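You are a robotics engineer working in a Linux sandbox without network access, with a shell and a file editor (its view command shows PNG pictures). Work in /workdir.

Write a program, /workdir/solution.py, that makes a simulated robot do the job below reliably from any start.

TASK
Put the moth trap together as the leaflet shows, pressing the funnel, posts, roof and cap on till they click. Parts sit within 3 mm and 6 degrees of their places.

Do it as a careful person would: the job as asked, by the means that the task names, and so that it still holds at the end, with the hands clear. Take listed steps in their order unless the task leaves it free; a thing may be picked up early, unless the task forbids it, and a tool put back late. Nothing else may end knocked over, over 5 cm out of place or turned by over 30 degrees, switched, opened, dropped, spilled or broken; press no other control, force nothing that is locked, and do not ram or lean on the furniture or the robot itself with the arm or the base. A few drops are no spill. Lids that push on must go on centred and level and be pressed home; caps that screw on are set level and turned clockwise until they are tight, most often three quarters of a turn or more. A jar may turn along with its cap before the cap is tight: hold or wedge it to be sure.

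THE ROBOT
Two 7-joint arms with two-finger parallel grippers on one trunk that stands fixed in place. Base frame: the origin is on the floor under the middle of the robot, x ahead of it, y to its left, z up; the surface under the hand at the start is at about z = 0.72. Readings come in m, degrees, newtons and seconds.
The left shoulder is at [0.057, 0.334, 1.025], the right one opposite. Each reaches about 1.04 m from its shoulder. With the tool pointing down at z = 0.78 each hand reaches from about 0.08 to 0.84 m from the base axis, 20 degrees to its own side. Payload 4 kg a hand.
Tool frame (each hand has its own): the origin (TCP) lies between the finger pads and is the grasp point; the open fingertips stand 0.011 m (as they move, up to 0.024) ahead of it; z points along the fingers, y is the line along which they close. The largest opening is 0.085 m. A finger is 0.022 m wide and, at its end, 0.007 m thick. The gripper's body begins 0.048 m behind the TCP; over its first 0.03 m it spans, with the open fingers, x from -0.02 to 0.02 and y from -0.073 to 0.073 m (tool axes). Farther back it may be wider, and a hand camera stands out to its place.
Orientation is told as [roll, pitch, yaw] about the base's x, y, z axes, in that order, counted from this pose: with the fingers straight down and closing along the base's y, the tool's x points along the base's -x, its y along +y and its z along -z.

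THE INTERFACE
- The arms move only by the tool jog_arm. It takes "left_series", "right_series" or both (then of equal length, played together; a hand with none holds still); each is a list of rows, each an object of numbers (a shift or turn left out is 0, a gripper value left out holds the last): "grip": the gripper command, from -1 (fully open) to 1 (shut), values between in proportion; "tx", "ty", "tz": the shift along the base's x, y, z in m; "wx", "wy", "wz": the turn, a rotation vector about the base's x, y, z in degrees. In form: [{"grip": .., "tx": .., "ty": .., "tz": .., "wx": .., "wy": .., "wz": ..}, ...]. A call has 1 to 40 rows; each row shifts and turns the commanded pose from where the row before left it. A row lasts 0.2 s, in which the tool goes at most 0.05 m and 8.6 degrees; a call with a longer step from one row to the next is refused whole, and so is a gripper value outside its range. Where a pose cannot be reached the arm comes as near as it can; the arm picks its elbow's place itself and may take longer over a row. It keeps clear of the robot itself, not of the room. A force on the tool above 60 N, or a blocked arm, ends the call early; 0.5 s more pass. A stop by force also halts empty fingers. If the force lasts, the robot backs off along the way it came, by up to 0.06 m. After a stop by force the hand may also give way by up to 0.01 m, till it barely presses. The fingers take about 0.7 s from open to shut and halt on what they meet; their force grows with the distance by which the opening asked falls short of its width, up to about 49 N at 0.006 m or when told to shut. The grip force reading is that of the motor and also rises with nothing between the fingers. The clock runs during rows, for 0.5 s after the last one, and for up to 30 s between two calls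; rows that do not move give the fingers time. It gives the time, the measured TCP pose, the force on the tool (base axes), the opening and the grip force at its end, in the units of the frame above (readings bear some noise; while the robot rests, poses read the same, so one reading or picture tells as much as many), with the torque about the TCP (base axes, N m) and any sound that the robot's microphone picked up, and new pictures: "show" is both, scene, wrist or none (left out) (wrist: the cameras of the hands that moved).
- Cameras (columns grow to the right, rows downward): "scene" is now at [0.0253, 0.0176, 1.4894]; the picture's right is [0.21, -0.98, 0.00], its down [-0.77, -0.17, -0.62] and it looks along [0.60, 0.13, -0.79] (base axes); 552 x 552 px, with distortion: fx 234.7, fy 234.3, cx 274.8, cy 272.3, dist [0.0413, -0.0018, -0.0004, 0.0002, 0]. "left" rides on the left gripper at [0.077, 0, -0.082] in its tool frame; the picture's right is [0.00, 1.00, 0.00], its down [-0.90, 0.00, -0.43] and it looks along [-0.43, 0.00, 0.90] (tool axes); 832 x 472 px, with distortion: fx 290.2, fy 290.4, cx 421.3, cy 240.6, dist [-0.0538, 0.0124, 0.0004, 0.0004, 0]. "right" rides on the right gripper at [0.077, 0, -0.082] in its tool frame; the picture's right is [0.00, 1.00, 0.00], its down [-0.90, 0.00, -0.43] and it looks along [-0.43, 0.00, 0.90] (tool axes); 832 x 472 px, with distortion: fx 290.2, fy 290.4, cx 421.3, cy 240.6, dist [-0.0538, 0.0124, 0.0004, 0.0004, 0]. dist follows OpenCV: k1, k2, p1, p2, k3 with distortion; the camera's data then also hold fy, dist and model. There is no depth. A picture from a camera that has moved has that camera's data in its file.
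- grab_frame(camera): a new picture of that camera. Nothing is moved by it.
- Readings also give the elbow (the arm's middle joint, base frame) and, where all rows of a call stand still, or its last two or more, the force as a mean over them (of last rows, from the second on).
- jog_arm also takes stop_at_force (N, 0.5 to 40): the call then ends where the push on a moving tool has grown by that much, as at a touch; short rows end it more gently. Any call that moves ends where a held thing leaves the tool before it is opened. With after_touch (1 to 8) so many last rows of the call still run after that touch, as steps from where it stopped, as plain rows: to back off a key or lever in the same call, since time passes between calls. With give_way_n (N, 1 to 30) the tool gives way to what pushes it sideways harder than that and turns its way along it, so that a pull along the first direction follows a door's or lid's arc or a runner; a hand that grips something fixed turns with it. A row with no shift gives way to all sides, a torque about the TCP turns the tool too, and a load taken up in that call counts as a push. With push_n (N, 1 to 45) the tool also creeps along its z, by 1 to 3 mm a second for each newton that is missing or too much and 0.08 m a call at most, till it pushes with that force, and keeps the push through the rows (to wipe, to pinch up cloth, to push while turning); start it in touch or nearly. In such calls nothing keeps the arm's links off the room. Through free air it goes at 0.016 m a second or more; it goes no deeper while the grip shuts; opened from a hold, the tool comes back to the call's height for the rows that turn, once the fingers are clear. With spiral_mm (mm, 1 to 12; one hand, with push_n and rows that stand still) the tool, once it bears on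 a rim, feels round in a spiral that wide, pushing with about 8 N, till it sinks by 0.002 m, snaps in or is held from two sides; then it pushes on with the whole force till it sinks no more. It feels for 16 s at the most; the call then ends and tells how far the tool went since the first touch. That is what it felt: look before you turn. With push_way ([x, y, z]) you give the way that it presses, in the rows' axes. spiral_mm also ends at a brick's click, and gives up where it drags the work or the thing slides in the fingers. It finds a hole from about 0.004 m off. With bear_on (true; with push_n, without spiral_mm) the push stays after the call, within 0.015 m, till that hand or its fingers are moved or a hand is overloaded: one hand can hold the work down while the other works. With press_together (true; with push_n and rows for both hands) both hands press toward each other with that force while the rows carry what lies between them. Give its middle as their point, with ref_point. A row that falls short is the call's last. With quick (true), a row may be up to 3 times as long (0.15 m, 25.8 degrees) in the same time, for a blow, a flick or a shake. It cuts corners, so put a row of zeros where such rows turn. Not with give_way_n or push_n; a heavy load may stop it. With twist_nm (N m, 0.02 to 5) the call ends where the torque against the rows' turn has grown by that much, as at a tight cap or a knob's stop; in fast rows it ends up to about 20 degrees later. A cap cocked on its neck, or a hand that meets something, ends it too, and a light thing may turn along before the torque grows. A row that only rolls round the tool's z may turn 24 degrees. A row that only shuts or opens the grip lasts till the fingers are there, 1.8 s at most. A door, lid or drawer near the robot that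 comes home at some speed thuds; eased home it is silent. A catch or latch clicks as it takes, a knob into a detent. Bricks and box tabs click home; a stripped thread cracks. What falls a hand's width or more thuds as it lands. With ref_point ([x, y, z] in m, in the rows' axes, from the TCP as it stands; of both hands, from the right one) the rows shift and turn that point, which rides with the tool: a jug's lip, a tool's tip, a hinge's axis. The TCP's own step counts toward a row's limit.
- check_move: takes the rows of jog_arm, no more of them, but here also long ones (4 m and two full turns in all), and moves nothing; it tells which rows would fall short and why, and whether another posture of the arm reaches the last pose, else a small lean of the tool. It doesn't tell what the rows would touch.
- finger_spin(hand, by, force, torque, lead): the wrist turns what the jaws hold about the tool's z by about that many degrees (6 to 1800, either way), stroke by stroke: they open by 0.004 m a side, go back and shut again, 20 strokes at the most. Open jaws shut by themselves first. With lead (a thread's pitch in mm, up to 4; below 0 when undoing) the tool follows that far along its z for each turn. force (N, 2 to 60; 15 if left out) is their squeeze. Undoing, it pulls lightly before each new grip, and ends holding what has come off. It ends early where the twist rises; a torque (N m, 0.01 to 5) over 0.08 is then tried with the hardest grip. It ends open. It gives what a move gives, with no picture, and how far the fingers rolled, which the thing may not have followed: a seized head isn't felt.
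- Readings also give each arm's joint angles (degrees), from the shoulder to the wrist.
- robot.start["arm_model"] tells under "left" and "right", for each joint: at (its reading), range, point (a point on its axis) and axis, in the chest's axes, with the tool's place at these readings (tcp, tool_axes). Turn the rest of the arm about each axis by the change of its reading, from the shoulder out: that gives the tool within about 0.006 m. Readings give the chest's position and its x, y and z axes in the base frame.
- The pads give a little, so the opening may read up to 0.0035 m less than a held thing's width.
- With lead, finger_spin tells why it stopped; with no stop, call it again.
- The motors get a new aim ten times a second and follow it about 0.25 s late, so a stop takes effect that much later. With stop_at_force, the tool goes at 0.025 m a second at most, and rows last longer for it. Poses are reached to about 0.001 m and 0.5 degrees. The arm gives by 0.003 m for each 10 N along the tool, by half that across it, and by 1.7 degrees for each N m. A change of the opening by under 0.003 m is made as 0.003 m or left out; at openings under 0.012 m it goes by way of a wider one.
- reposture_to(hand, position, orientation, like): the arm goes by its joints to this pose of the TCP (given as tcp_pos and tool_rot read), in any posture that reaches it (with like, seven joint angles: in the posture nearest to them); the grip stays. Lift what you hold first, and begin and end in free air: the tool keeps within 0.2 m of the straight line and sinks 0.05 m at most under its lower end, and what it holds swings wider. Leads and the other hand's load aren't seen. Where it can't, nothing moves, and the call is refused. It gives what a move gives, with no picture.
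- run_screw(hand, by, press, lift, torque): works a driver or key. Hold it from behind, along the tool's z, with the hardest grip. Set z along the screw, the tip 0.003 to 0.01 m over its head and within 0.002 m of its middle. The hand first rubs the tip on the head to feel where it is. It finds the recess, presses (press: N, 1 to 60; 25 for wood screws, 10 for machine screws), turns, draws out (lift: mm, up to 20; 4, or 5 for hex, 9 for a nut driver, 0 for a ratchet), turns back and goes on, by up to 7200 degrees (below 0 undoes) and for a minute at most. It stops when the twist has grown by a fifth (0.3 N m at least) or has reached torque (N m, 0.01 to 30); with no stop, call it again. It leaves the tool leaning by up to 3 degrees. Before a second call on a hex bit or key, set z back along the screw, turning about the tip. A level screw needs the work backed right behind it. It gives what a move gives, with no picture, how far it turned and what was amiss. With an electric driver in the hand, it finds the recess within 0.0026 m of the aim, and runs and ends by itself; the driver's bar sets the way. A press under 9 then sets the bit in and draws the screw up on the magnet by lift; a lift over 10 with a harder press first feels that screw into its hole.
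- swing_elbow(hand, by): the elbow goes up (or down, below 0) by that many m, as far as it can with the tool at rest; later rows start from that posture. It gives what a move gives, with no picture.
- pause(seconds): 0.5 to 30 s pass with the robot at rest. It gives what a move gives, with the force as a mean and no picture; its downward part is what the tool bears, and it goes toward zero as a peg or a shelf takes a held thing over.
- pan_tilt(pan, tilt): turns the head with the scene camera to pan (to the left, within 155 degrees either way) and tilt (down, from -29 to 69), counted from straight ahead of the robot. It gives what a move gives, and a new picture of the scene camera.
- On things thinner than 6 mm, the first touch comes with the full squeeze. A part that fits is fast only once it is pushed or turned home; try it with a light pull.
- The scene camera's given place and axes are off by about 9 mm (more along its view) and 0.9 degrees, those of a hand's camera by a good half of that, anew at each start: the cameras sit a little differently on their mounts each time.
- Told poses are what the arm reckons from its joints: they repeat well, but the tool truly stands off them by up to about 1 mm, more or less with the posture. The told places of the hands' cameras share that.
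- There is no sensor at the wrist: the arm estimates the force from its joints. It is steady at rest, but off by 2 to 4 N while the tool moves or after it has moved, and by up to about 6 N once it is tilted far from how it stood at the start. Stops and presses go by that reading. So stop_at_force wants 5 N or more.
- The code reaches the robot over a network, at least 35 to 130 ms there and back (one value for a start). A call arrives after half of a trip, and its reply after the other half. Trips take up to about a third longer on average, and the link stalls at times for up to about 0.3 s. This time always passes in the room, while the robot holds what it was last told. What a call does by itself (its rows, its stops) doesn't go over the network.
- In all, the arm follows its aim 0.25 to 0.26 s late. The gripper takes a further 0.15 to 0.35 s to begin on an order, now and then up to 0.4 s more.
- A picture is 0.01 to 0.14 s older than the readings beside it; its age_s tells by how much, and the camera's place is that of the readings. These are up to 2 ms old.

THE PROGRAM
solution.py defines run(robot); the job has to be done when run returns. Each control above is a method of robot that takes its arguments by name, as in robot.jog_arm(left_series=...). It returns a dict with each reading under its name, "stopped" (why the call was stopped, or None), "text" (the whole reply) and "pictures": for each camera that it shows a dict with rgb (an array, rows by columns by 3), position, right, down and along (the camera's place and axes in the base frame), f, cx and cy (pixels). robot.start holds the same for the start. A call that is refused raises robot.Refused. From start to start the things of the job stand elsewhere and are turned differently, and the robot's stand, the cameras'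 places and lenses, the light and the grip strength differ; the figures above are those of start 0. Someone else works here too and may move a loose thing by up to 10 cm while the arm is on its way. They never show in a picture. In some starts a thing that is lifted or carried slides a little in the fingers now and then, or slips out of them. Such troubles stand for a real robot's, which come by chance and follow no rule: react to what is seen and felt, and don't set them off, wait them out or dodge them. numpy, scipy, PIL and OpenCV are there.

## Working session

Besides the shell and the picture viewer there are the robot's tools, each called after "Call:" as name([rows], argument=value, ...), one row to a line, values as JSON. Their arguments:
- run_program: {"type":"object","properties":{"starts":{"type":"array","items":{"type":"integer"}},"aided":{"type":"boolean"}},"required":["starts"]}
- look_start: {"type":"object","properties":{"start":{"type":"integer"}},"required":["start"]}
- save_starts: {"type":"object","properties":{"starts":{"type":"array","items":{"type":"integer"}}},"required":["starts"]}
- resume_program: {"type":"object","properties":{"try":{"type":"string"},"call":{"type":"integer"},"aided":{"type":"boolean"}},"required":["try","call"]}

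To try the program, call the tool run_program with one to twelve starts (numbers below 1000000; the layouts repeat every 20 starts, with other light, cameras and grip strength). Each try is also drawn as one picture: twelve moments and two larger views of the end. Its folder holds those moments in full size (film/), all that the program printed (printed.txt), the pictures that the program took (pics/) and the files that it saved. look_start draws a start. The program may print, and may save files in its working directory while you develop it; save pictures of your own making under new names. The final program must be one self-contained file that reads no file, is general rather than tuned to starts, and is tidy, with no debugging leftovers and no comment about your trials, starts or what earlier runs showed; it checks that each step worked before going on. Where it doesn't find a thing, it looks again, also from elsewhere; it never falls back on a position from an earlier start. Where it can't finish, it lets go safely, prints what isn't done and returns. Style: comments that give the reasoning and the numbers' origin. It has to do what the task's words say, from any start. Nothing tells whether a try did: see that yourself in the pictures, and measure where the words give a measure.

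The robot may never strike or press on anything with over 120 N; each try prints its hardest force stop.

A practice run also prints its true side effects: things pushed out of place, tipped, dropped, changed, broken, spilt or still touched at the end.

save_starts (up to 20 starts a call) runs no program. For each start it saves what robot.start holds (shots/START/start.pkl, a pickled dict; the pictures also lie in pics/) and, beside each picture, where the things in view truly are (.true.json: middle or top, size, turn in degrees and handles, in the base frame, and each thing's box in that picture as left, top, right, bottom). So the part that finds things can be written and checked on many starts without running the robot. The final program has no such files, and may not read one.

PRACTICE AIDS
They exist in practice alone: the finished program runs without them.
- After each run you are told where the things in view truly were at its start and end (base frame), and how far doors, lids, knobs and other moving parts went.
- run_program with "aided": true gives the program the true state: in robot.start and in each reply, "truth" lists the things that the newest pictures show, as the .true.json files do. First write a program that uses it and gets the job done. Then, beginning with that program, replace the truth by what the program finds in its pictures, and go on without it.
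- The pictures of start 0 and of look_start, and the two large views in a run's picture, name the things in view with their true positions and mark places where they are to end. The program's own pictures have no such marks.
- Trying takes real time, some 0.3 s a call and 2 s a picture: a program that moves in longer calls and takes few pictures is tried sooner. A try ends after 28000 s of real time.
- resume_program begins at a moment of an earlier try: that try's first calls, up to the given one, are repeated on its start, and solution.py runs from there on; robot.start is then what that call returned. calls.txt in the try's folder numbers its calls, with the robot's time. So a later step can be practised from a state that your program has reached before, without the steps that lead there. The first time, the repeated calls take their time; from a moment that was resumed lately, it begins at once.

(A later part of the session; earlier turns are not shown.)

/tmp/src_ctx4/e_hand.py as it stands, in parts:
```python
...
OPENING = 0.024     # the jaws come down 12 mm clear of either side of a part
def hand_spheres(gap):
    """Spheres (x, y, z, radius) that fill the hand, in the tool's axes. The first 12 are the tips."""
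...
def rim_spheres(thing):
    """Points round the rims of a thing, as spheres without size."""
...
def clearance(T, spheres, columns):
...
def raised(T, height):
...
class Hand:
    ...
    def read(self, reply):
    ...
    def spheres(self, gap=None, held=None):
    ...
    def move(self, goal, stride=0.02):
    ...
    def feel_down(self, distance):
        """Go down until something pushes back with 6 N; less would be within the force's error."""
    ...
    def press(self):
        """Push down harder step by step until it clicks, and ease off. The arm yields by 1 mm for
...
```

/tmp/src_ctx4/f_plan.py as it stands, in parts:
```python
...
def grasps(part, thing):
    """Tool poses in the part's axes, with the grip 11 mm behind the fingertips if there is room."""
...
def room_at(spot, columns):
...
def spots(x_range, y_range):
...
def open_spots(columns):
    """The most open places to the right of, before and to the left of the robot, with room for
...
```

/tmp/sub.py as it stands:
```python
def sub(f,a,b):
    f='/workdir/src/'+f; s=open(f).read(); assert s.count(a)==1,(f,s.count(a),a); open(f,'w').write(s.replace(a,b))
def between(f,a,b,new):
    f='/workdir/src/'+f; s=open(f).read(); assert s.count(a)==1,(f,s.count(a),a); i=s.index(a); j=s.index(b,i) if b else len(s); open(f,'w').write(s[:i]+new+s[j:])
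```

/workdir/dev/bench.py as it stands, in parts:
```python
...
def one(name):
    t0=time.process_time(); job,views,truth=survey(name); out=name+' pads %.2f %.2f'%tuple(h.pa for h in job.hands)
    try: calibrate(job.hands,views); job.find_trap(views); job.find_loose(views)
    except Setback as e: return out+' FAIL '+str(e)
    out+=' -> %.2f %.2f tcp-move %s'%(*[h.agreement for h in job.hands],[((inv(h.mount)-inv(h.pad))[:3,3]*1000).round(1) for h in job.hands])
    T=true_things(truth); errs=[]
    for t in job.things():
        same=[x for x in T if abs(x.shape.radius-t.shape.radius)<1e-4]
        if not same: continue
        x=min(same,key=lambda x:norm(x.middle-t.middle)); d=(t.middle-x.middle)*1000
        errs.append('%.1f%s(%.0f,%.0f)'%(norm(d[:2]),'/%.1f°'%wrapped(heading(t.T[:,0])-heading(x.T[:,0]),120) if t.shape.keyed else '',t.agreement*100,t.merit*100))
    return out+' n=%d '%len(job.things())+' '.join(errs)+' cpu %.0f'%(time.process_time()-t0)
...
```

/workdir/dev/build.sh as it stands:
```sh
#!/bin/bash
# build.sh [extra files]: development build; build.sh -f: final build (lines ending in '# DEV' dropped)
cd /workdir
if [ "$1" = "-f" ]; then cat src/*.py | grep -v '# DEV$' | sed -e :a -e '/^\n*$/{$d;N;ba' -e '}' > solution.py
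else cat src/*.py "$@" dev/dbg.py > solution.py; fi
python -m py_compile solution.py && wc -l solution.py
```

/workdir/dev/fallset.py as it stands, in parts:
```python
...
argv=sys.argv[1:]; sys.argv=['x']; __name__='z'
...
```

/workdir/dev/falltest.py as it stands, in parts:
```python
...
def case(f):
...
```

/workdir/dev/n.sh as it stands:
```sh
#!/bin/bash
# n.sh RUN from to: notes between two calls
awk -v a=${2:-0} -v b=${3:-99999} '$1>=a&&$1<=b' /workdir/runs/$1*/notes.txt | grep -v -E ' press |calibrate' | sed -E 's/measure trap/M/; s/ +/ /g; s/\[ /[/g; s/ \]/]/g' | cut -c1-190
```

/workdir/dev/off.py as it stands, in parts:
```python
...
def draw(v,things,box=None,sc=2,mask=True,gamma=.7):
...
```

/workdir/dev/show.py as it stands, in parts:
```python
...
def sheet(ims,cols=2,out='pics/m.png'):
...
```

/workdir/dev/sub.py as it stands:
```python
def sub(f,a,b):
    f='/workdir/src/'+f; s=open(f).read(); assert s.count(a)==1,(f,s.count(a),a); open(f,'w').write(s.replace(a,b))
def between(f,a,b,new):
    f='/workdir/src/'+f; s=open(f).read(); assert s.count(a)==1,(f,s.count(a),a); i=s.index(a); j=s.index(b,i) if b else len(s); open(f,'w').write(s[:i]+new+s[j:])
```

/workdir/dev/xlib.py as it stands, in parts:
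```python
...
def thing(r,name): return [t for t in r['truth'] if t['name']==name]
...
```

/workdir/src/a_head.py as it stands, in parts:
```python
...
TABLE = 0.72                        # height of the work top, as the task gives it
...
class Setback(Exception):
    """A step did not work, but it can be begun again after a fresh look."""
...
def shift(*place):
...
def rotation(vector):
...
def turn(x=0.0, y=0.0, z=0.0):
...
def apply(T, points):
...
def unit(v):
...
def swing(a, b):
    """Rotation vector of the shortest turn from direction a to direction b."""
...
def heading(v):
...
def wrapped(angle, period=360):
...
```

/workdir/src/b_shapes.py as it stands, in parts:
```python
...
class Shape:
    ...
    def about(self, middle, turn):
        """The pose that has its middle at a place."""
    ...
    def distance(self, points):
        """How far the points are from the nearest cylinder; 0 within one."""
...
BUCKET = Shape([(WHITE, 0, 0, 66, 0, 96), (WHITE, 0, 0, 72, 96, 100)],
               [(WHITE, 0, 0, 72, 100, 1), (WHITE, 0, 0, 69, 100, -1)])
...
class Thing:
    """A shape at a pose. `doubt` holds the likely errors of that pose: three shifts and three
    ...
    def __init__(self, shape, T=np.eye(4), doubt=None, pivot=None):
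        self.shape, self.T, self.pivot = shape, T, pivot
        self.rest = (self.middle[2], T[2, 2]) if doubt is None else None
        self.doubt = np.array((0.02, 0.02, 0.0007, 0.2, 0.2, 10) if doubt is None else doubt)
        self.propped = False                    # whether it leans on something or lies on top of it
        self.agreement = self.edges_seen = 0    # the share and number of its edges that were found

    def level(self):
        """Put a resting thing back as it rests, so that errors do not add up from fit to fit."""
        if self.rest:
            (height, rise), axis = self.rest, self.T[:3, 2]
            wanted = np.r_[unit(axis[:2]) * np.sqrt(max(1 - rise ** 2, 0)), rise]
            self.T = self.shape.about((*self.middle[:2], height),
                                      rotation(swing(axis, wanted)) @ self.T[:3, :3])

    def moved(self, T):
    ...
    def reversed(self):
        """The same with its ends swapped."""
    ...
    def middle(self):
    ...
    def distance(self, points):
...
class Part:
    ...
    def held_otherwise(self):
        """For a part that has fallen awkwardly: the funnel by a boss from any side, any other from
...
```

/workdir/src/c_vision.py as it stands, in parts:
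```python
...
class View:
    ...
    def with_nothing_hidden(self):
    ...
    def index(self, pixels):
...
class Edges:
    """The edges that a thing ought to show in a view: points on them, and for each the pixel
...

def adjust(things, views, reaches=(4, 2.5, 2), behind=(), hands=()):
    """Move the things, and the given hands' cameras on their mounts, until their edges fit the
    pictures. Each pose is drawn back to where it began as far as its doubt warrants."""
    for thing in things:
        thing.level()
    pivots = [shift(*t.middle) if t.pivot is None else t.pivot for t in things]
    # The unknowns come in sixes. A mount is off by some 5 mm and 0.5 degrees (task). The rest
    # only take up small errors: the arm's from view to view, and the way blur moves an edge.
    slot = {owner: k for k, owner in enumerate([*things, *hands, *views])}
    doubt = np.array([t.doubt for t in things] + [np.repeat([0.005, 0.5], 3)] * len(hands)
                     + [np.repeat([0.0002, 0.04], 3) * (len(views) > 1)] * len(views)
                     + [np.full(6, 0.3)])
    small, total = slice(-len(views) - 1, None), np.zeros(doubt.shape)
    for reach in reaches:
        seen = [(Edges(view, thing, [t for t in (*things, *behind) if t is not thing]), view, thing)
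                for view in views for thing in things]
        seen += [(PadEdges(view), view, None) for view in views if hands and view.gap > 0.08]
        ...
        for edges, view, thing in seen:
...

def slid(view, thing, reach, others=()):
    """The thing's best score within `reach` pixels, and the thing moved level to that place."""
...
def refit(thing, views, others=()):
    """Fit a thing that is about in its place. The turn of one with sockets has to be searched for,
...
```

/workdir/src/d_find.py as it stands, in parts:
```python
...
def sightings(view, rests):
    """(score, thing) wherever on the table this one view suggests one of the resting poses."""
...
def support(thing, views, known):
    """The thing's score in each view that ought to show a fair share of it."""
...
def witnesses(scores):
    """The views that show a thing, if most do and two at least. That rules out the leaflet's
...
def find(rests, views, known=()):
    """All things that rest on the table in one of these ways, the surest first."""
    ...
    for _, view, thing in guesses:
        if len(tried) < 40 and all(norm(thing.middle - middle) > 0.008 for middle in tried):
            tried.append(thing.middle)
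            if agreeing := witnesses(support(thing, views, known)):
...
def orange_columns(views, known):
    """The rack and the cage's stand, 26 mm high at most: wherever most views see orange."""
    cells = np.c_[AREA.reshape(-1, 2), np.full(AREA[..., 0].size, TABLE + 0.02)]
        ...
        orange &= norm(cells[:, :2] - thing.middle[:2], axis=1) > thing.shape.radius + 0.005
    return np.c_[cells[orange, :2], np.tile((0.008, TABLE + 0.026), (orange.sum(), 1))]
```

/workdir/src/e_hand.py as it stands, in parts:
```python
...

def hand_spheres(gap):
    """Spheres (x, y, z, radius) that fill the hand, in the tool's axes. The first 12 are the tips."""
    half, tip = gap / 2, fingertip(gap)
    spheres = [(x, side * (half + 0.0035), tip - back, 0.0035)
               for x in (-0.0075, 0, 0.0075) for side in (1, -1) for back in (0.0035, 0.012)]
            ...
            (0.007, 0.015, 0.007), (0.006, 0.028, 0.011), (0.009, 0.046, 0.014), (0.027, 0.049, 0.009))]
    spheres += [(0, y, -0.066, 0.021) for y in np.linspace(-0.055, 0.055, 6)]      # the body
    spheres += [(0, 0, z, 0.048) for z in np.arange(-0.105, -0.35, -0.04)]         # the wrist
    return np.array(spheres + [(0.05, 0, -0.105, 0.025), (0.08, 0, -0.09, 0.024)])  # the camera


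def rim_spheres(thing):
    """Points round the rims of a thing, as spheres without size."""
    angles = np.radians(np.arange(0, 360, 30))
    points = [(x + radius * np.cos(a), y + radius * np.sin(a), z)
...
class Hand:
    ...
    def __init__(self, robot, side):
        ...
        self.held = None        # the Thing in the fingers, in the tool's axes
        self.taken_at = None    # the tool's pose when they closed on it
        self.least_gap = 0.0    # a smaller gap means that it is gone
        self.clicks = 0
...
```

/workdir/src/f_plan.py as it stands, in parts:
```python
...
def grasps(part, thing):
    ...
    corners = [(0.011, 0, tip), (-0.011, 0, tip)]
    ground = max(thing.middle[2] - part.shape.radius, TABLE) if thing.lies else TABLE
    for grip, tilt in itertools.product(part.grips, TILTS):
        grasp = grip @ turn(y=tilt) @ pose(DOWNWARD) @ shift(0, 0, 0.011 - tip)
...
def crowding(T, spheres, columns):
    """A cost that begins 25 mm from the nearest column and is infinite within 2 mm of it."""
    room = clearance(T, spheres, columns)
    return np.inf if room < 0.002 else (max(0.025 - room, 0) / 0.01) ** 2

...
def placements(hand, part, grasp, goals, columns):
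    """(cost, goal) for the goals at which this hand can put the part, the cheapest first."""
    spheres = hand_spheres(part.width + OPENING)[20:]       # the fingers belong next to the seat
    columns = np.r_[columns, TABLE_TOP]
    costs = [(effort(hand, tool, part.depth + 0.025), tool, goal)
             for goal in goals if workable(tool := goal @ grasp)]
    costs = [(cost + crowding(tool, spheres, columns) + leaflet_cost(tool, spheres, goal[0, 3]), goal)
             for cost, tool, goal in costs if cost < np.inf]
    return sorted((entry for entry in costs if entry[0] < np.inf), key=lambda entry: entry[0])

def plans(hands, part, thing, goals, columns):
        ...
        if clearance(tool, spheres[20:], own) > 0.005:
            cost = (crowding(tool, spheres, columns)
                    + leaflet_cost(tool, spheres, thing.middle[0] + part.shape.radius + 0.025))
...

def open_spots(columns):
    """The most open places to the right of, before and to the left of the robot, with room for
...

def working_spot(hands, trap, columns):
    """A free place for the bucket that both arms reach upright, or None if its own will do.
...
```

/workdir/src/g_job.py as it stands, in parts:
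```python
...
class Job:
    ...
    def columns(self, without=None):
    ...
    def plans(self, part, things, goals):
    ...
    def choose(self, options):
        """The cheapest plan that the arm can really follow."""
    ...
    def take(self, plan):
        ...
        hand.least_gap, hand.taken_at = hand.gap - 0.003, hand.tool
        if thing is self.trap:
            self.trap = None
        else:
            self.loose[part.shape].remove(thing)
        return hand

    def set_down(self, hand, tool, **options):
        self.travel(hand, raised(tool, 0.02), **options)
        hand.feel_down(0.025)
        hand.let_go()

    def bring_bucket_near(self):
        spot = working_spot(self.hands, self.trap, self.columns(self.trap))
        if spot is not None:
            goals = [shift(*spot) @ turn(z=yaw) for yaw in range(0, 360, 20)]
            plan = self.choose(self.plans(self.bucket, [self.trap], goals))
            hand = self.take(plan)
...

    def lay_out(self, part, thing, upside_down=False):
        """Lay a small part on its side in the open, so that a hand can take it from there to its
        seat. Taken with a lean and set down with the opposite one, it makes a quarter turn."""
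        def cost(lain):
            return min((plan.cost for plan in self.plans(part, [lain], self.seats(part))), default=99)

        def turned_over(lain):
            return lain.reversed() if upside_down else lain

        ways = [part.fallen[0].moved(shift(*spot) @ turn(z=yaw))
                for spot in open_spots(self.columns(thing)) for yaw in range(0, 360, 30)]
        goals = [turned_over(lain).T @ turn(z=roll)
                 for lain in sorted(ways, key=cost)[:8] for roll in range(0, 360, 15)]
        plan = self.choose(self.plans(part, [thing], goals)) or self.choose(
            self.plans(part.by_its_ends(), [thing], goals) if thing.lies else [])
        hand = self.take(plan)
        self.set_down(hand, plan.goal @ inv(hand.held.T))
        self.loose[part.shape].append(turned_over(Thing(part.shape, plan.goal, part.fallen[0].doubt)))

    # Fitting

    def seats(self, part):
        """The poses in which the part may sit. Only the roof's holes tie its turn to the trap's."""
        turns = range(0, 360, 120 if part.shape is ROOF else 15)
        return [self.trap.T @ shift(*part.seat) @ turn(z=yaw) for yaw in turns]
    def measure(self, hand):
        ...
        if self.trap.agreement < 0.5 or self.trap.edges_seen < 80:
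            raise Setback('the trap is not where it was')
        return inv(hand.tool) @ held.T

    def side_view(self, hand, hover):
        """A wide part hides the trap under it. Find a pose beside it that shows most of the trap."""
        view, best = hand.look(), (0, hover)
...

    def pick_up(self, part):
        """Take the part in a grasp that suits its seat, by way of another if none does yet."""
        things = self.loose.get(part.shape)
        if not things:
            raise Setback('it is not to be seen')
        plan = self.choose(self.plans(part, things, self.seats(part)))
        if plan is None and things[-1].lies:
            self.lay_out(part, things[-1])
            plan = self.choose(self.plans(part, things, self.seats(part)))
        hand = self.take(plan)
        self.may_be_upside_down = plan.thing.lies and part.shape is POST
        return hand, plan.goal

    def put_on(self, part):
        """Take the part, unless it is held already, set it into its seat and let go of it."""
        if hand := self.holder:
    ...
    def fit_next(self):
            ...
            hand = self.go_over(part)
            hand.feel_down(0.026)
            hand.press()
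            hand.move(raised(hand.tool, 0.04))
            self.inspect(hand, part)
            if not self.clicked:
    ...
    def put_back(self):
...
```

View /workdir/pics/m.png

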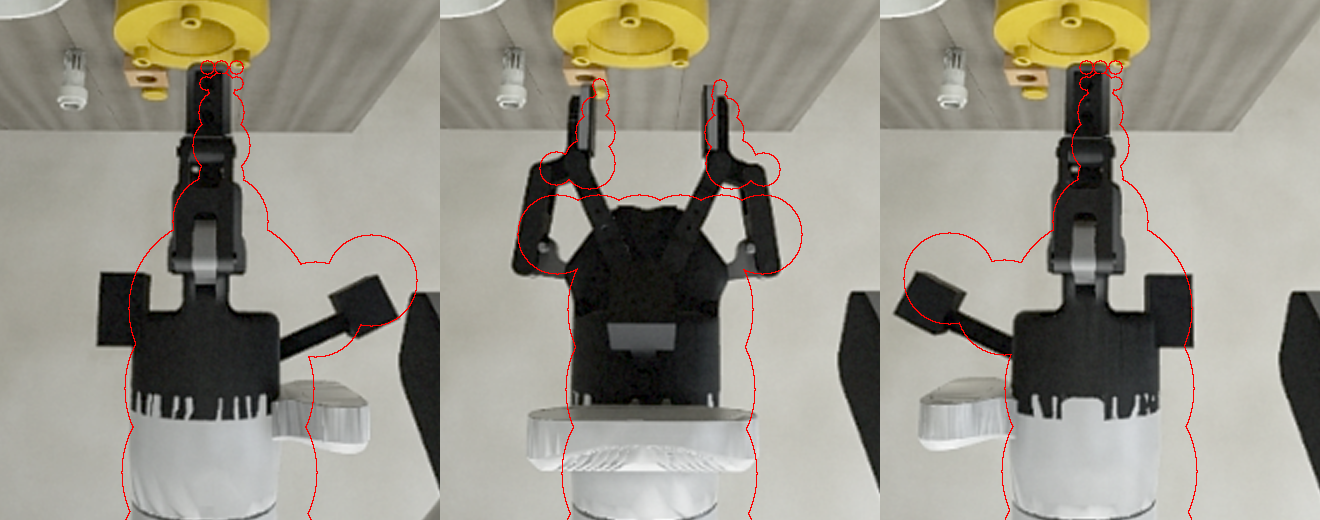

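```bash
cd /workdir; python - <<'E'
exec(open('/workdir/dev/sub.py').read())
f='e_hand.py'
between(f,"    spheres += [(0, y, -0.066","def rim_spheres",'''    spheres += [(0, y, -0.066, 0.021) for y in np.linspace(-0.055, 0.055, 6)]      # the body
    spheres += [(0, 0, z, 0.044) for z in np.arange(-0.115, -0.35, -0.04)]         # the wrist
    spheres += [(0.065, y, -0.15, 0.027) for y in (-0.025, 0.025)]                 # its housing
    spheres += [(0.05, 0, -0.11, 0.02), (0.08, 0, -0.09, 0.024)]                   # the camera
    return np.array(spheres + [(-0.043, 0, -0.1, 0.026)])                          # a box behind it


''')
sub(f,'''def hand_spheres(gap):
    """Spheres (x, y, z, radius) that fill the hand, in the tool's axes. The first 12 are the tips."""
''','''def hand_spheres(gap):
    """Spheres (x, y, z, radius) that fill the hand, in the tool's axes, as the other hand's camera
    sees it. The first 12 are the fingertips, and the next 8 the rest of the fingers."""
''')
sub(f,"        self.taken_at = None    # the tool's pose when they closed on it\n","        self.taken_at = None    # the tool's pose where it could be put back\n")
f='f_plan.py'
sub(f,"    ground = max(thing.middle[2] - part.shape.radius, TABLE) if thing.lies else TABLE\n",
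"    ground = TABLE\n    if thing.lies and thing.propped:\n        ground = max(thing.middle[2] - part.shape.radius + 0.001, TABLE)\n")
between(f,"    spheres = hand_spheres(part.width + OPENING)\n    own","            cost = (crowding",'''    spheres = hand_spheres(part.width + OPENING)
    picks = []
    for grasp in grasps(part, thing):
        tool = thing.T @ grasp
        body = apply(tool, spheres[20:, :3])
        if (np.minimum(thing.distance(body), body[:, 2] - TABLE) - spheres[20:, 3]).min() > 0.005:
''')
sub(f,"    return np.inf if room < 0.002 else","    return np.inf if room < 0.0015 else")
sub(f,"is infinite within 2 mm of it","is infinite within 1.5 mm of it")
between(f,"def open_spots(","def working_spot",'''def open_spots(columns, shape):
    """The most open places to the right of, before and to the left of the robot, if there is room
    for the shape to stand or lie."""
    best = [max(spots((0.42, 0.62), (y - 0.13, y + 0.13)), key=lambda spot: room_at(spot, columns))
            for y in (-0.26, 0, 0.26)]
    return [spot for spot in best
            if room_at(spot, columns) > max(shape.radius, shape.height / 2) + 0.015]


''')
f='d_find.py'
sub(f,"The rack and the cage's stand, 26 mm high at most: wherever most views see orange.","The rack and the cage's stand, about 20 mm high: wherever most views see orange.")
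sub(f,"(0.008, TABLE + 0.026)","(0.008, TABLE + 0.02)")
f='g_job.py'
sub(f,'''        if thing is self.trap:
            self.trap = None
        else:
            self.loose[part.shape].remove(thing)
        return hand
''','''        if thing is self.trap:
            self.trap = None
        else:
            self.loose[part.shape].remove(thing)
            self.draw_clear(hand, thing)
        return hand

    def draw_clear(self, hand, thing):
        """The funnel and the roof overhang the bucket's foot by up to 20 mm. A part from under
        them would lift the trap if it went straight up."""
        if (thing.middle[2] < TABLE + BUCKET.height
                and clearance(hand.tool, rim_spheres(hand.held), self.trap.columns()) < 0.008):
            away = shift(*unit((thing.middle - self.trap.middle) * (1, 1, 0)) * 0.028)
            hand.taken_at = away @ hand.tool
            hand.move(raised(hand.taken_at, 0.022), stride=0.005)
''')
between(f,"    def lay_out(","    # Fitting",'''    def lay_out(self, part, thing, upside_down=False):
        """Set a part down in the open, so that a hand can take it from there to its seat. Taken
        with a lean and set down with the opposite one, it makes a quarter turn."""
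        def cost(laid):
            return min((plan.cost for plan in self.plans(part, [laid], self.seats(part))), default=99)

        def turned_over(laid):
            return laid.reversed() if upside_down else laid

        stands = part.upright is None and not upside_down
        goals = []
        for rest in [Thing(part.shape)] * stands + list(part.fallen[:1]):
            ways = [rest.moved(shift(*spot) @ turn(z=yaw)) for yaw in range(0, 360, 30)
                    for spot in open_spots(self.columns(thing), part.shape)]
            goals += [turned_over(laid).T @ turn(z=roll)
                      for laid in sorted(ways, key=cost)[:8] for roll in range(0, 360, 15)]
        plan = self.choose(self.plans(part, [thing], goals)) or self.choose(
            self.plans(part.held_otherwise(), [thing], goals))
        hand = self.take(plan)
        hand.taken_at = plan.goal @ inv(hand.held.T)
        self.put_back()
        self.loose[part.shape].append(turned_over(Thing(part.shape, plan.goal)))

''')
between(f,"    def pick_up(","    def put_on(",'''    def pick_up(self, part):
        """Take the part in a grasp that suits its seat. One that is propped up, or that no such
        grasp can get at, is laid out first."""
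        things = self.loose.get(part.shape)
        if not things:
            raise Setback('it is not to be seen')
        plan = self.choose(self.plans(part, [t for t in things if not t.propped], self.seats(part)))
        if plan is None:
            self.lay_out(part, max(things, key=lambda thing: (thing.propped, thing.lies)))
            plan = self.choose(self.plans(part, things[-1:], self.seats(part)))
        hand = self.take(plan)
        self.may_be_upside_down = plan.thing.lies and part.shape.two_way
        return hand, plan.goal

''')
sub(f,'''            raise Setback('the trap is not where it was')
''','''            raise Setback('the trap is not where it was')
        if held.agreement < 0.4:
            hand.held.doubt *= 4
            raise Setback('it has shifted in the fingers')
''')
sub(f,'''            hand.feel_down(0.026)
            hand.press()
            hand.move(raised(hand.tool, 0.04))
''','''            top = hand.tool[2, 3]
            hand.feel_down(0.026)
            if top - hand.tool[2, 3] > 0.015:       # pressed while it stands proud, it shoots off
                hand.press()
            hand.move(raised(hand.tool, 0.04))
''')
E
sed -i "s/^SEED=.*/SEED=0; WHICH=['funnel','roof','cage','cap']; COUNT=4; ATTEMPTS=4/" dev/x2.py; dev/build.sh; sed -n 50,60p runs/022_start79/calls.txt | cut -c1-120; tail -3 runs/022_start79/notes.txt | cut -c1-100
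```

```text
1601 solution.py
50 102.7 s jog_arm
51 103.9 s jog_arm
52 104.0 s grab_frame
53 107.8 s jog_arm
54 111.6 s jog_arm
55 114.0 s jog_arm
56 115.2 s jog_arm
57 115.4 s grab_frame
58 117.9 s jog_arm
59 118.0 s grab_frame
60 122.7 s jog_arm
95 found lure cage [763.98 231.75 757.39   1.     0.83   0.56] [862.57 292.54 740.2    0.09   0.68  
95 found post 1 [443.71 -97.47 758.52   1.     0.95   0.65] [ 444.38 -147.46  758.36    1.      0.93
95 SETBACK funnel it is not to be seen
```

```bash
cd /workdir; dev/build.sh dev/x2.py
```

```text
1622 solution.py
```

Call:
run_program(starts=[79,73], aided=true)

```text
start 79: the program ran to its end; ended at 951 s after 472 calls; force stops 0; side effects: none; picture: runs/026_start79/film.png
truly, at the start (base frame, m): trap bucket middle [0.643, 0.02, 0.77], turned -3.0 degrees; lure cage middle [0.767, 0.232, 0.756], turned -66.0 degrees; trap funnel middle [0.583, 0.215, 0.754], turned 180.0 degrees; trap post middle [0.444, -0.098, 0.758], turned -90.0 degrees; trap post middle [0.445, -0.148, 0.758], turned -90.0 degrees; trap post middle [0.445, -0.198, 0.758], turned -90.0 degrees; trap roof middle [0.604, -0.211, 0.733], turned 77.0 degrees; cage cap middle [0.447, 0.361, 0.728], turned -170.0 degrees; post rack middle [0.445, -0.148, 0.73], turned -90.0 degrees; cage stand middle [0.54, 0.38, 0.733], turned -90.0 degrees
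truly, at the end (base frame, m): trap bucket middle [0.388, 0.083, 0.77], turned -1.0 degrees; lure cage middle [0.388, 0.082, 0.924], turned -164.0 degrees; trap funnel middle [0.388, 0.083, 0.845], turned 136.0 degrees; trap post middle [0.372, 0.14, 0.897], turned -74.0 degrees; trap post middle [0.445, 0.069, 0.897], turned -73.0 degrees; trap post middle [0.347, 0.04, 0.897], turned -59.0 degrees; trap roof middle [0.388, 0.083, 0.928], turned 136.0 degrees; cage cap middle [0.388, 0.082, 0.962], turned 176.0 degrees; cage stand middle [0.54, 0.38, 0.733], turned -90.0 degrees; post rack middle [0.445, -0.148, 0.73], turned -90.0 degrees
bucket: it is not where it was
funnel: dropped on purpose: funnel
funnel: it is not where it was
post 1: it is not where it was
roof: dropped on purpose: roof
lure cage: dropped on purpose: cage
The moth trap is put together.
calls 473 cpu 260

start 73: the program ran to its end; ended at 1025 s after 524 calls; force stops 0; side effects: none; picture: runs/026_start73/film.png
truly, at the start (base frame, m): trap bucket middle [0.574, -0.082, 0.77], turned 132.0 degrees; lure cage middle [0.761, 0.297, 0.756], turned 155.0 degrees; trap funnel middle [0.596, 0.153, 0.754], turned -96.0 degrees; trap post middle [0.485, -0.294, 0.758], turned -113.0 degrees; trap post middle [0.466, -0.34, 0.758], turned -113.0 degrees; trap post middle [0.446, -0.386, 0.758], turned -113.0 degrees; trap roof middle [0.639, -0.316, 0.733], turned 4.0 degrees; cage cap middle [0.471, 0.297, 0.728], turned 0.0 degrees; post rack middle [0.466, -0.34, 0.73], turned -113.0 degrees; cage stand middle [0.54, 0.28, 0.733], turned -90.0 degrees
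truly, at the end (base frame, m): trap bucket middle [0.448, -0.015, 0.77], turned 114.0 degrees; lure cage middle [0.448, -0.016, 0.924], turned -28.0 degrees; trap funnel middle [0.448, -0.015, 0.845], turned -74.0 degrees; trap post middle [0.406, 0.026, 0.897], turned -66.0 degrees; trap post middle [0.434, -0.073, 0.897], turned -62.0 degrees; trap post middle [0.505, 0.001, 0.897], turned -72.0 degrees; trap roof middle [0.448, -0.015, 0.928], turned 46.0 degrees; cage cap middle [0.448, -0.016, 0.962], turned 2.0 degrees; post rack middle [0.465, -0.34, 0.73], turned -113.0 degrees; cage stand middle [0.54, 0.28, 0.733], turned -90.0 degrees
funnel: dropped on purpose: funnel
funnel: it is not where it was
post 1: it is not where it was
roof: dropped on purpose: roof
lure cage: dropped on purpose: cage
lure cage: it is not where it was
cap: dropped on purpose: cap
cap: the bucket is not to be seen
The moth trap is put together.
calls 525 cpu 303
```

```bash
cd /workdir; python dev/drops.py 026 | cut -c1-110
```

```text
== 026_start73
  58 DROPPED funnel [0.54 0.07 0.92]
  105 SETBACK funnel it is not where it was
  176 SETBACK post 1 it is not where it was
  275 DROPPED roof [ 0.38 -0.13 0.98]
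  278 trap roof [0.404, -0.102, 0.802] tilt 83
  365 DROPPED cage [0.61 0.14 0.97]
  368 lure cage [0.611, 0.215, 0.736] tilt 85
  411 SETBACK lure cage it is not where it was
  452 DROPPED cap [0.46 0.21 0.9 ]
  472 SETBACK cap the bucket is not to be seen
== 026_start79
  34 SETBACK bucket it is not where it was
  85 DROPPED funnel [0.45 0.05 0.92]
  88 trap funnel [0.505, 0.085, 0.799] tilt 50
  152 SETBACK funnel it is not where it was
  229 SETBACK post 1 it is not where it was
  331 DROPPED roof [ 0.57 -0.18 0.86]
  413 DROPPED cage [0.39 0.09 1.02]
```

```bash
cd /workdir; dev/n.sh 026_start73 95 106 | cut -c1-170; dev/n.sh 026_start73 160 177 | cut -c1-170;  dev/n.sh 026_start73 400 412 | cut -c1-170; dev/n.sh 026_start73 465 495 | cut -c1-170; dev/n.sh 026_start79 20 35 | cut -c1-170; dev/n.sh 026_start79 140 153 | cut -c1-170; dev/n.sh 026_start79 220 230 | cut -c1-170
```

```text
95 M [450.83 -17.6 720.08] [0.57 -0.71 0.08] 1.55 0.98 187 held [0.21 0.08 0.05] [-0.37 0.14 -0.28] 0.85 226
102 down 1.14 [0.45 -1.12 1.38] [-0.7 0.6 2.3]
105 follow [451.53 -18.05 770.47] [0.66 -0.45 -29.18] 0.23 85
105 SETBACK funnel it is not where it was
161 M [451.87 -17.47 720.11] [-0.12 -0.11 0.11] 16.3 0.93 296 held [-0.35 0.01 -0.79] [0.01 -0.4 0.] 0.83 34
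167 down 1.75 [0.06 -0.04 1.75] [-1.4 1. 1.5]
176 follow [453.13 -18.04 801.] [1.21 -0.65 -23.] 0.22 84
176 SETBACK post 1 it is not where it was
400 M [449.43 -16.39 720.] [-0.58 -1.52 -0.] 15.89 0.83 137 held [-0.78 0.08 0.15] [0.44 -0.71 0.02] 0.73 66
402 M [449.38 -16.05 720.38] [-0.12 0.16 0.38] 16.27 0.81 139 held [-0.83 0.05 0.1] [0.16 -0.57 -0.01] 0.72 65
408 down 1.47 [-0.08 0.58 1.5] [-0.3 -1.5 2.]
411 follow [447.92 -15.33 830.94] [-2.01 0.94 -9.06] 0.16 38
411 SETBACK lure cage it is not where it was
472 SETBACK cap the bucket is not to be seen
492 sits 0.0 0.2 0.0 0 clicked False
492 found trap [447.73 -13.24 721.32] 16.03 0.72 next is on False
492 found cap [476.96 241.67 728.18 1. 0.8 156.29 0.]
494 plan cap left 0.32 [0.48 0.24 0.74 29.79 0.03 -0.02 0.] [0.45 -0.01 0.98 46.03 0.18 0.09 -0.]
28 sits 13.92 2.16 0.05 107 clicked False
28 found trap [641.96 19.68 719.97] 0.35 0.96 next is on False
28 found roof [604.05 -210.13 733.75 1. 0.95 1350.09 0.]
28 found funnel [581.69 214.38 755.27 1. 0.96 1488.76 0.]
28 found cap [445.07 360.38 728.16 1. 0.89 161.89 0.]
28 found lure cage [765.2 231.92 757.15 1. 0.87 440.47 0.]
28 found post 1 [444.38 -147.72 758.32 1. 0.89 272.25 0.] [443.83 -97.75 758.42 1. 0.92 263.88 0.] [445.02 -197.81 758.3 1. 0.89 235.37 0.]
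29 plan bucket right 0.28 [0.58 -0.02 0.82 -59.65 2.78 -4.67 0.] [0.35 0.02 0.82 -40. 4.37 -3.66 0.]
32 follow [642.47 20.26 770.28] [0.3 0.5 0.31] 0.98 212
34 follow [640.99 12.41 771.08] [-1.48 -7.85 0.8] 0.05 9
34 SETBACK bucket it is not where it was
142 M [388.44 81.99 719.76] [0.91 0.35 -0.24] 0.37 0.94 180 held [0.18 -0.05 0.02] [0.05 0.03 0.06] 0.89 239
149 down 1.31 [0.11 0.45 1.16] [-1. 1.1 1.]
152 follow [389.08 82. 772.18] [0.61 -0.05 -27.47] 0.21 79
152 SETBACK funnel it is not where it was
220 down 0.67 [-0.05 -0.05 0.67] [-0.6 1. 0.9]
229 follow [386.69 83.74 799.95] [-2.24 1.06 -24.05] 0.16 61
229 SETBACK post 1 it is not where it was
```

```bash
cd /workdir; python - <<'E'
exec(open('/workdir/dev/sub.py').read())
f='b_shapes.py'
sub(f,"self.rest = (self.middle[2], T[2, 2]) if doubt is None else None","self.rest = (T[2, 3], T[2, 2]) if doubt is None else None")
sub(f,'''            self.T = self.shape.about((*self.middle[:2], height),
                                      rotation(swing(axis, wanted)) @ self.T[:3, :3])
''','''            self.T = self.shape.about(self.middle, rotation(swing(axis, wanted)) @ self.T[:3, :3])
            self.T[2, 3] = height
''')
E
export OMP_NUM_THREADS=1 OPENBLAS_NUM_THREADS=1; python dev/fallset.py 026_start73; cat > /tmp/t5.py <<'E'
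exec(open('/workdir/dev/falltest.py').read())
f=sys.argv[1]
job,views,truth=case('/tmp/falls/%s.pkl'%f); print(job.todo[0].name)
b=[x['centre'] for x in truth if x['name']=='trap roof'][0]; y=[x['yaw'] for x in truth if x['name']=='trap roof'][0]
t=Thing(job.built,shift(b[0],b[1],TABLE)@turn(z=y+90))
for v in views:
    S=sightings(v,[Thing(job.built)]); S=[(round(s,2),round(norm(x.middle-t.middle)*1000)) for s,x in S if norm(x.middle-t.middle)<.08]
    print(S,len(Edges(v,t).pixels),len(Edges(v.with_nothing_hidden(),t).pixels),'%.2f'%slid(v,t,3)[0],'%.2f'%slid(v,Thing(job.built,shift(b[0],b[1],TABLE)),3)[0])
sheet([draw(v,[t],sc=.5) for v in views],4)
E
ls /tmp/falls | grep 026
```

```text
026_start73 [61, 108, 179, 278, 368, 414, 454]
026_73_108.pkl
026_73_179.pkl
026_73_278.pkl
026_73_368.pkl
026_73_414.pkl
026_73_454.pkl
026_73_61.pkl
```

```bash
cd /workdir; export OMP_NUM_THREADS=1 OPENBLAS_NUM_THREADS=1; python /tmp/t5.py 026_73_454; python /tmp/t5.py 026_73_368 | head -9; python /tmp/t5.py 026_73_454 > /dev/null
```

```text
cap
[(np.float32(0.37), 3), (np.float32(0.46), 1), (np.float32(0.59), 1)] 202 407 0.66 0.60
[] 0 247 0.00 0.00
[(np.float32(0.45), 1)] 293 321 0.64 0.53
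[] 0 294 0.00 0.00
[(np.float32(0.24), 2), (np.float32(0.61), 5)] 199 419 0.70 0.57
[] 0 266 0.00 0.00
[(np.float32(0.52), 2)] 320 320 0.65 0.56
[] 46 293 0.95 0.92
lure cage
[(np.float32(0.7), 1)] 371 371 0.79 0.70
[] 101 289 0.61 0.52
[(np.float32(0.81), 1)] 247 301 0.89 0.81
[(np.float32(0.54), 1)] 201 330 0.64 0.55
[(np.float32(0.36), 2), (np.float32(0.76), 3)] 355 355 0.85 0.74
[] 102 270 0.75 0.67
[(np.float32(0.58), 2), (np.float32(0.57), 2)] 281 333 0.69 0.59
[(np.float32(0.73), 2)] 235 300 0.78 0.70
```

View /workdir/pics/m.png

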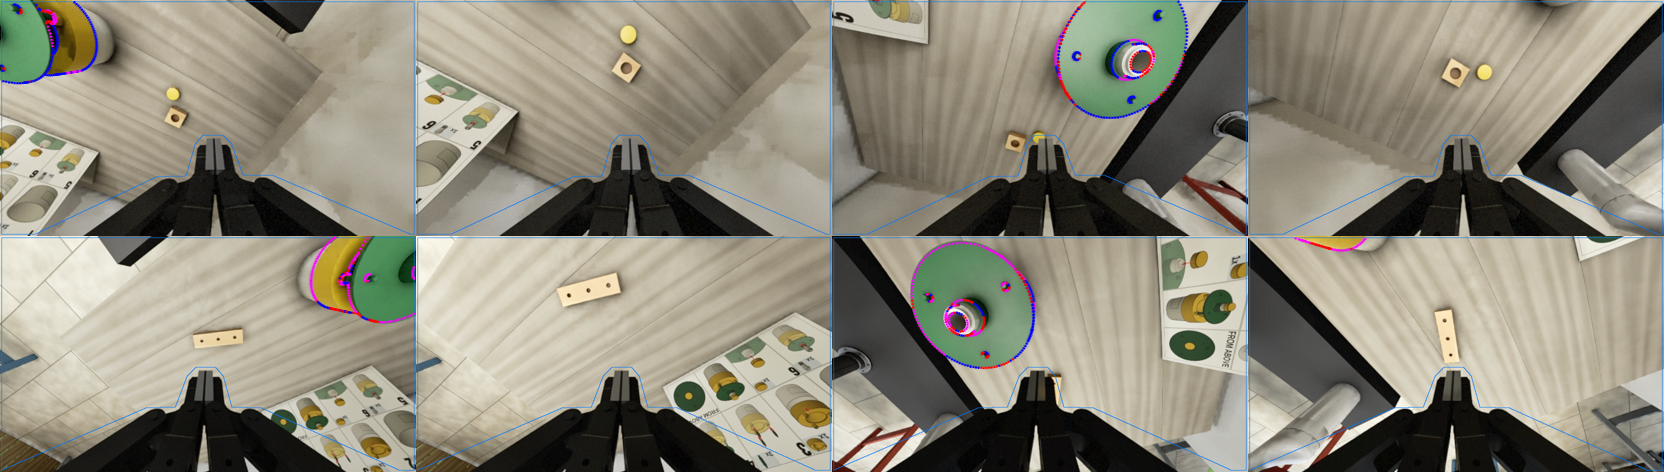

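```bash
cd /workdir; export OMP_NUM_THREADS=1 OPENBLAS_NUM_THREADS=1; sed -i 's/t.agreement\*100,t.merit\*100/t.agreement*100,t.merit/' dev/bench.py; timeout 560 python dev/bench.py 019 022 2>&1 | sed 's/tcp-move.*n=/n=/' | cut -c1-200
```

```text
019:50 pads 0.72 0.68 -> 0.83 0.84 n=8 0.3(93,990) 1.4/-0.2°(91,758) 0.9/0.2°(95,2259) 1.5(95,327) 2.4(83,287) 0.6(89,200) 0.6(97,132) 0.5(87,129) cpu 15
019:51 pads 0.86 0.67 -> 0.84 0.84 n=8 0.7(85,921) 0.5/0.3°(97,1709) 0.6/0.1°(89,1064) 1.2(96,228) 0.0(88,506) 0.5(90,288) 0.2(89,278) 0.2(93,269) cpu 15
019:52 pads 0.70 0.59 -> 0.83 0.82 n=8 0.7(96,1285) 0.6/0.6°(92,836) 0.3/-0.3°(87,1253) 0.6(93,238) 1.4(91,277) 1.0(86,180) 1.3(81,156) 2.0(90,100) cpu 16
019:53 pads 0.72 0.75 -> 0.84 0.84 n=8 0.6(97,1334) 0.7/0.1°(97,1009) 0.5/-0.3°(97,2141) 1.1(90,190) 1.7(95,511) 0.3(96,242) 0.8(96,188) 0.3(95,177) cpu 17
019:54 pads 0.84 0.59 -> 0.84 0.84 n=8 0.9(92,908) 0.3/0.4°(96,1640) 0.6/0.4°(92,1708) 1.3(97,298) 1.0(85,491) 1.8(84,163) 1.9(90,103) 1.4(74,85) cpu 18
019:55 pads 0.68 0.68 -> 0.88 0.84 n=8 0.6(99,1428) 1.1/0.1°(94,1011) 0.7/0.0°(95,2044) 0.5(95,220) 0.7(90,247) 0.4(82,173) 1.0(84,159) 1.0(82,156) cpu 17
019:56 pads 0.86 0.58 -> 0.84 0.83 n=8 0.5(96,1152) 1.0/0.2°(93,1277) 0.7/0.4°(95,1613) 0.9(93,258) 0.9(85,506) 0.1(93,374) 0.7(90,280) 0.3(93,270) cpu 18
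019:57 pads 0.84 0.84 -> 0.84 0.83 n=8 0.6(96,1317) 0.7/-0.1°(92,514) 0.4/-0.1°(94,1842) 0.3(94,367) 0.6(86,473) 0.4(95,291) 0.6(89,242) 0.2(90,203) cpu 17
022:66 pads 0.72 0.80 -> 0.84 0.84 n=8 0.9(88,902) 1.6/0.4°(94,1412) 0.4/-0.5°(93,838) 1.0(87,171) 0.5(88,359) 0.4(94,386) 0.5(90,333) 0.5(89,282) cpu 17
022:68 pads 0.59 0.54 -> 0.86 0.84 n=8 0.4(93,1189) 0.5/0.5°(91,1074) 0.8/-0.4°(91,1758) 0.3(93,259) 1.0(82,362) 1.1(89,255) 0.9(89,205) 1.1(86,183) cpu 17
022:72 pads 0.95 0.68 -> 0.95 0.84 n=8 0.5(97,1370) 1.4/0.5°(94,906) 0.6/-0.4°(91,1606) 0.4(92,231) 0.3(93,291) 0.5(90,205) 0.5(88,200) 0.8(90,101) cpu 17
022:73 pads 0.57 0.62 -> 0.83 0.84 n=8 1.2(97,1340) 3.1/0.1°(96,967) 0.8/-0.3°(93,1803) 0.9(84,154) 0.6(77,220) 2.2(86,177) 1.9(92,150) 2.2(95,123) cpu 18
022:74 pads 0.64 0.86 -> 0.84 0.84 n=8 0.2(94,941) 0.7/0.3°(96,1599) 0.6/0.2°(93,1766) 0.8(88,226) 0.2(85,489) 0.5(92,169) 0.9(80,138) 1.1(86,133) cpu 17
022:75 pads 0.88 0.64 -> 0.87 0.84 n=8 1.0(97,1389) 0.8/0.2°(92,926) 0.6/0.1°(90,1483) 0.2(95,218) 0.2(95,345) 0.5(86,196) 1.1(83,151) 1.1(81,149) cpu 16
022:78 pads 0.84 0.83 -> 0.83 0.88 n=8 0.6(98,1278) 0.5/-0.4°(94,1466) 1.5/0.1°(96,1817) 1.7(76,72) 1.1(90,293) 0.4(90,303) 0.8(86,233) 0.4(92,228) cpu 16
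022:79 pads 0.66 0.67 -> 0.78 0.82 n=8 0.8(96,1174) 0.8/0.0°(96,1360) 1.6/0.1°(95,1467) 2.4(87,156) 1.8(84,396) 0.1(95,289) 0.5(88,259) 0.2(91,251) cpu 16
```

```bash
cd /workdir; export OMP_NUM_THREADS=1 OPENBLAS_NUM_THREADS=1; cat > /tmp/t6.py <<'E'
exec(open('/workdir/dev/falltest.py').read())
src=open('/workdir/src/c_vision.py').read()
for d in ('0.0002','0.0005','0.001'):
    i=src.index('def adjust('); exec(src[i:src.index('def slid(')].replace('[0.0002, 0.04]','[%s, 0.04]'%d))
    for f in ('026_73_454','026_73_368','026_73_414'):
        job,views,truth=case('/tmp/falls/%s.pkl'%f)
        b=[x['centre'] for x in truth if x['name']=='trap roof'][0]; y=[x['yaw'] for x in truth if x['name']=='trap roof'][0]
        t=Thing(job.built,shift(b[0],b[1],TABLE)); w=witnesses(support(t,views,[])); refit(t,w,[])
        print(d,f,len(w),'%.2f'%t.agreement,t.edges_seen,((t.T[:3,3]-[*b[:2],TABLE])*1000).round(1),round(wrapped(heading(t.T[:,0])-y-90,120),1))
E
python /tmp/t6.py
```

```text
0.0002 026_73_454 2 0.78 476 [3.1 1.3 1.4] 0.1
0.0002 026_73_368 6 0.80 1349 [-0.6  1.4  1.1] 0.1
0.0002 026_73_414 4 0.73 1116 [1.2 0.5 1.7] 0.1
0.0005 026_73_454 2 0.77 472 [3.  1.3 1.1] 0.1
0.0005 026_73_368 6 0.79 1343 [-0.6  1.4  0.9] 0.0
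0.0005 026_73_414 4 0.73 1116 [1.2 0.7 1.5] 0.0
0.001 026_73_454 2 0.72 443 [2.7 1.3 0.6] 0.1
0.001 026_73_368 6 0.78 1323 [-0.6  1.4  0.7] 0.0
0.001 026_73_414 4 0.76 1151 [1.3 0.8 1.1] 0.0
```

```bash
cd /workdir; export OMP_NUM_THREADS=1 OPENBLAS_NUM_THREADS=1; cat > /tmp/t6.py <<'E'
exec(open('/workdir/dev/falltest.py').read())
job,views,truth=case('/tmp/falls/026_73_454.pkl')
b=[x['centre'] for x in truth if x['name']=='trap roof'][0]
print(find([Thing(job.built)],views))
G=sorted(((s,k,t) for k,v in enumerate(views) for s,t in sightings(v,[Thing(job.built)]) if s>.35),key=lambda g:-g[0])
for s,k,t in G[:8]:
    sc=support(t,views,[]); print('%.2f'%s,k,((t.T[:3,3]-[*b[:2],TABLE])*1000).round(1),{views.index(v):round(float(x),2) for v,x in sc.items()})
E
python /tmp/t6.py
```

```text
[]
0.61 4 [4.2 3.  0. ] {2: 0.21, 6: 0.41}
0.59 0 [-1.2 -0.4  0. ] {2: 0.54, 6: 0.5}
0.52 6 [0.5 1.8 0. ] {2: 0.5, 6: 0.58}
0.46 0 [-1.1 -1.   0. ] {2: 0.54, 6: 0.48}
0.45 2 [-0.1 -0.6  0. ] {2: 0.54, 6: 0.55}
0.37 0 [-1.2 -2.9  0. ] {2: 0.47, 4: 0.27, 6: 0.34}
```

```bash
cd /workdir; python - <<'E'
exec(open('/workdir/dev/sub.py').read())
sub('d_find.py','''        if len(tried) < 40 and all(norm(thing.middle - middle) > 0.008 for middle in tried):
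''','''        if (len(tried) < 60 and all(norm(thing.middle - middle) > 0.003 for middle in tried)
                and all(norm(thing.middle - other.middle) > 0.008 for other in found)):
''')
E
export OMP_NUM_THREADS=1 OPENBLAS_NUM_THREADS=1; python /tmp/t6.py | head -1; dev/build.sh dev/x2.py; dev/n.sh 026_start79 88 140 | grep -v "found\|sits" | cut -c1-190;  dev/n.sh 026_start73 296 330 | grep -v "found\|sits" | cut -c1-190; dev/n.sh 026_start73 386 400 | grep -v "found\|sits" | cut -c1-190
```

```text
[<__main__.Thing object at 0x7fad95754cb0>]
1623 solution.py
107 plan funnel left 8.71 [0.53 0.03 0.84 172.78 -6.48 17.01 0.] [0.36 -0.38 0.8 90. -33. 0. 0.]
110 follow [503.62 85.03 800.12] [-0. -0.1 0.46] 0.89 303
112 follow [503.29 85.48 799.53] [-0.33 0.45 -0.59] 0.89 299
120 gripped 17.9 [-0.48 0.11 -0.47]
127 plan funnel right 0.02 [0.36 -0.39 0.8 -90. 0. 0. 0.] [0.35 0.04 0.89 -44.26 -0.2 0.03 0.]
130 follow [420.84 -390.93 753.97] [0.84 -0.93 -0.18] 0.95 357
132 follow [421.38 -390.67 753.84] [0.54 0.26 -0.13] 0.87 280
139 gripped 17.9 [-0.94 -0.32 -0.16]
298 plan roof left 17.38 [0.4 -0.12 0.82 58.73 32.44 -19.67 0.] [0.61 0.13 0.75 75. -43.47 11.65 0.]
301 follow [403.9 -101.79 803.28] [-2.02 -2.05 -2.07] 0.85 225
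303 follow [403.93 -101.89 803.85] [0.04 -0.1 0.56] 0.89 240
309 gripped 43.9 [-0.72 -0.2 -1.38]
315 plan roof left 0.01 [0.61 0.12 0.75 75. 0. 0. 0.] [0.45 -0.02 0.95 46.4 0.04 -0.04 0.]
318 follow [609.88 118.78 732.91] [-0.12 -1.22 0.41] 0.96 251
320 follow [609.87 118.72 732.51] [-0.02 -0.06 -0.39] 0.88 204
327 gripped 43.9 [0.13 0.81 0.71]
330 M [450.59 -16.61 720.32] [-0.41 -0.57 0.32] 16.38 0.92 298 held [0.12 0.09 0.2] [-0.13 -0.32 -0.09] 0.72 144
387 plan lure cage left 20.06 [0.59 0.25 0.75 122.11 -33.94 -21.3 0.] [0.44 -0.01 0.97 -13.99 -10.73 -43.53 0.]
390 follow [610.94 216.08 735.61] [0.06 0.48 -1.96] 0.75 89
392 follow [610.83 216.08 735.21] [-0.11 0.01 -0.4] 0.79 92
397 gripped 34.4 [0.54 -0.46 0.25]
400 M [449.43 -16.39 720.] [-0.58 -1.52 -0.] 15.89 0.83 137 held [-0.78 0.08 0.15] [0.44 -0.71 0.02] 0.73 66
```

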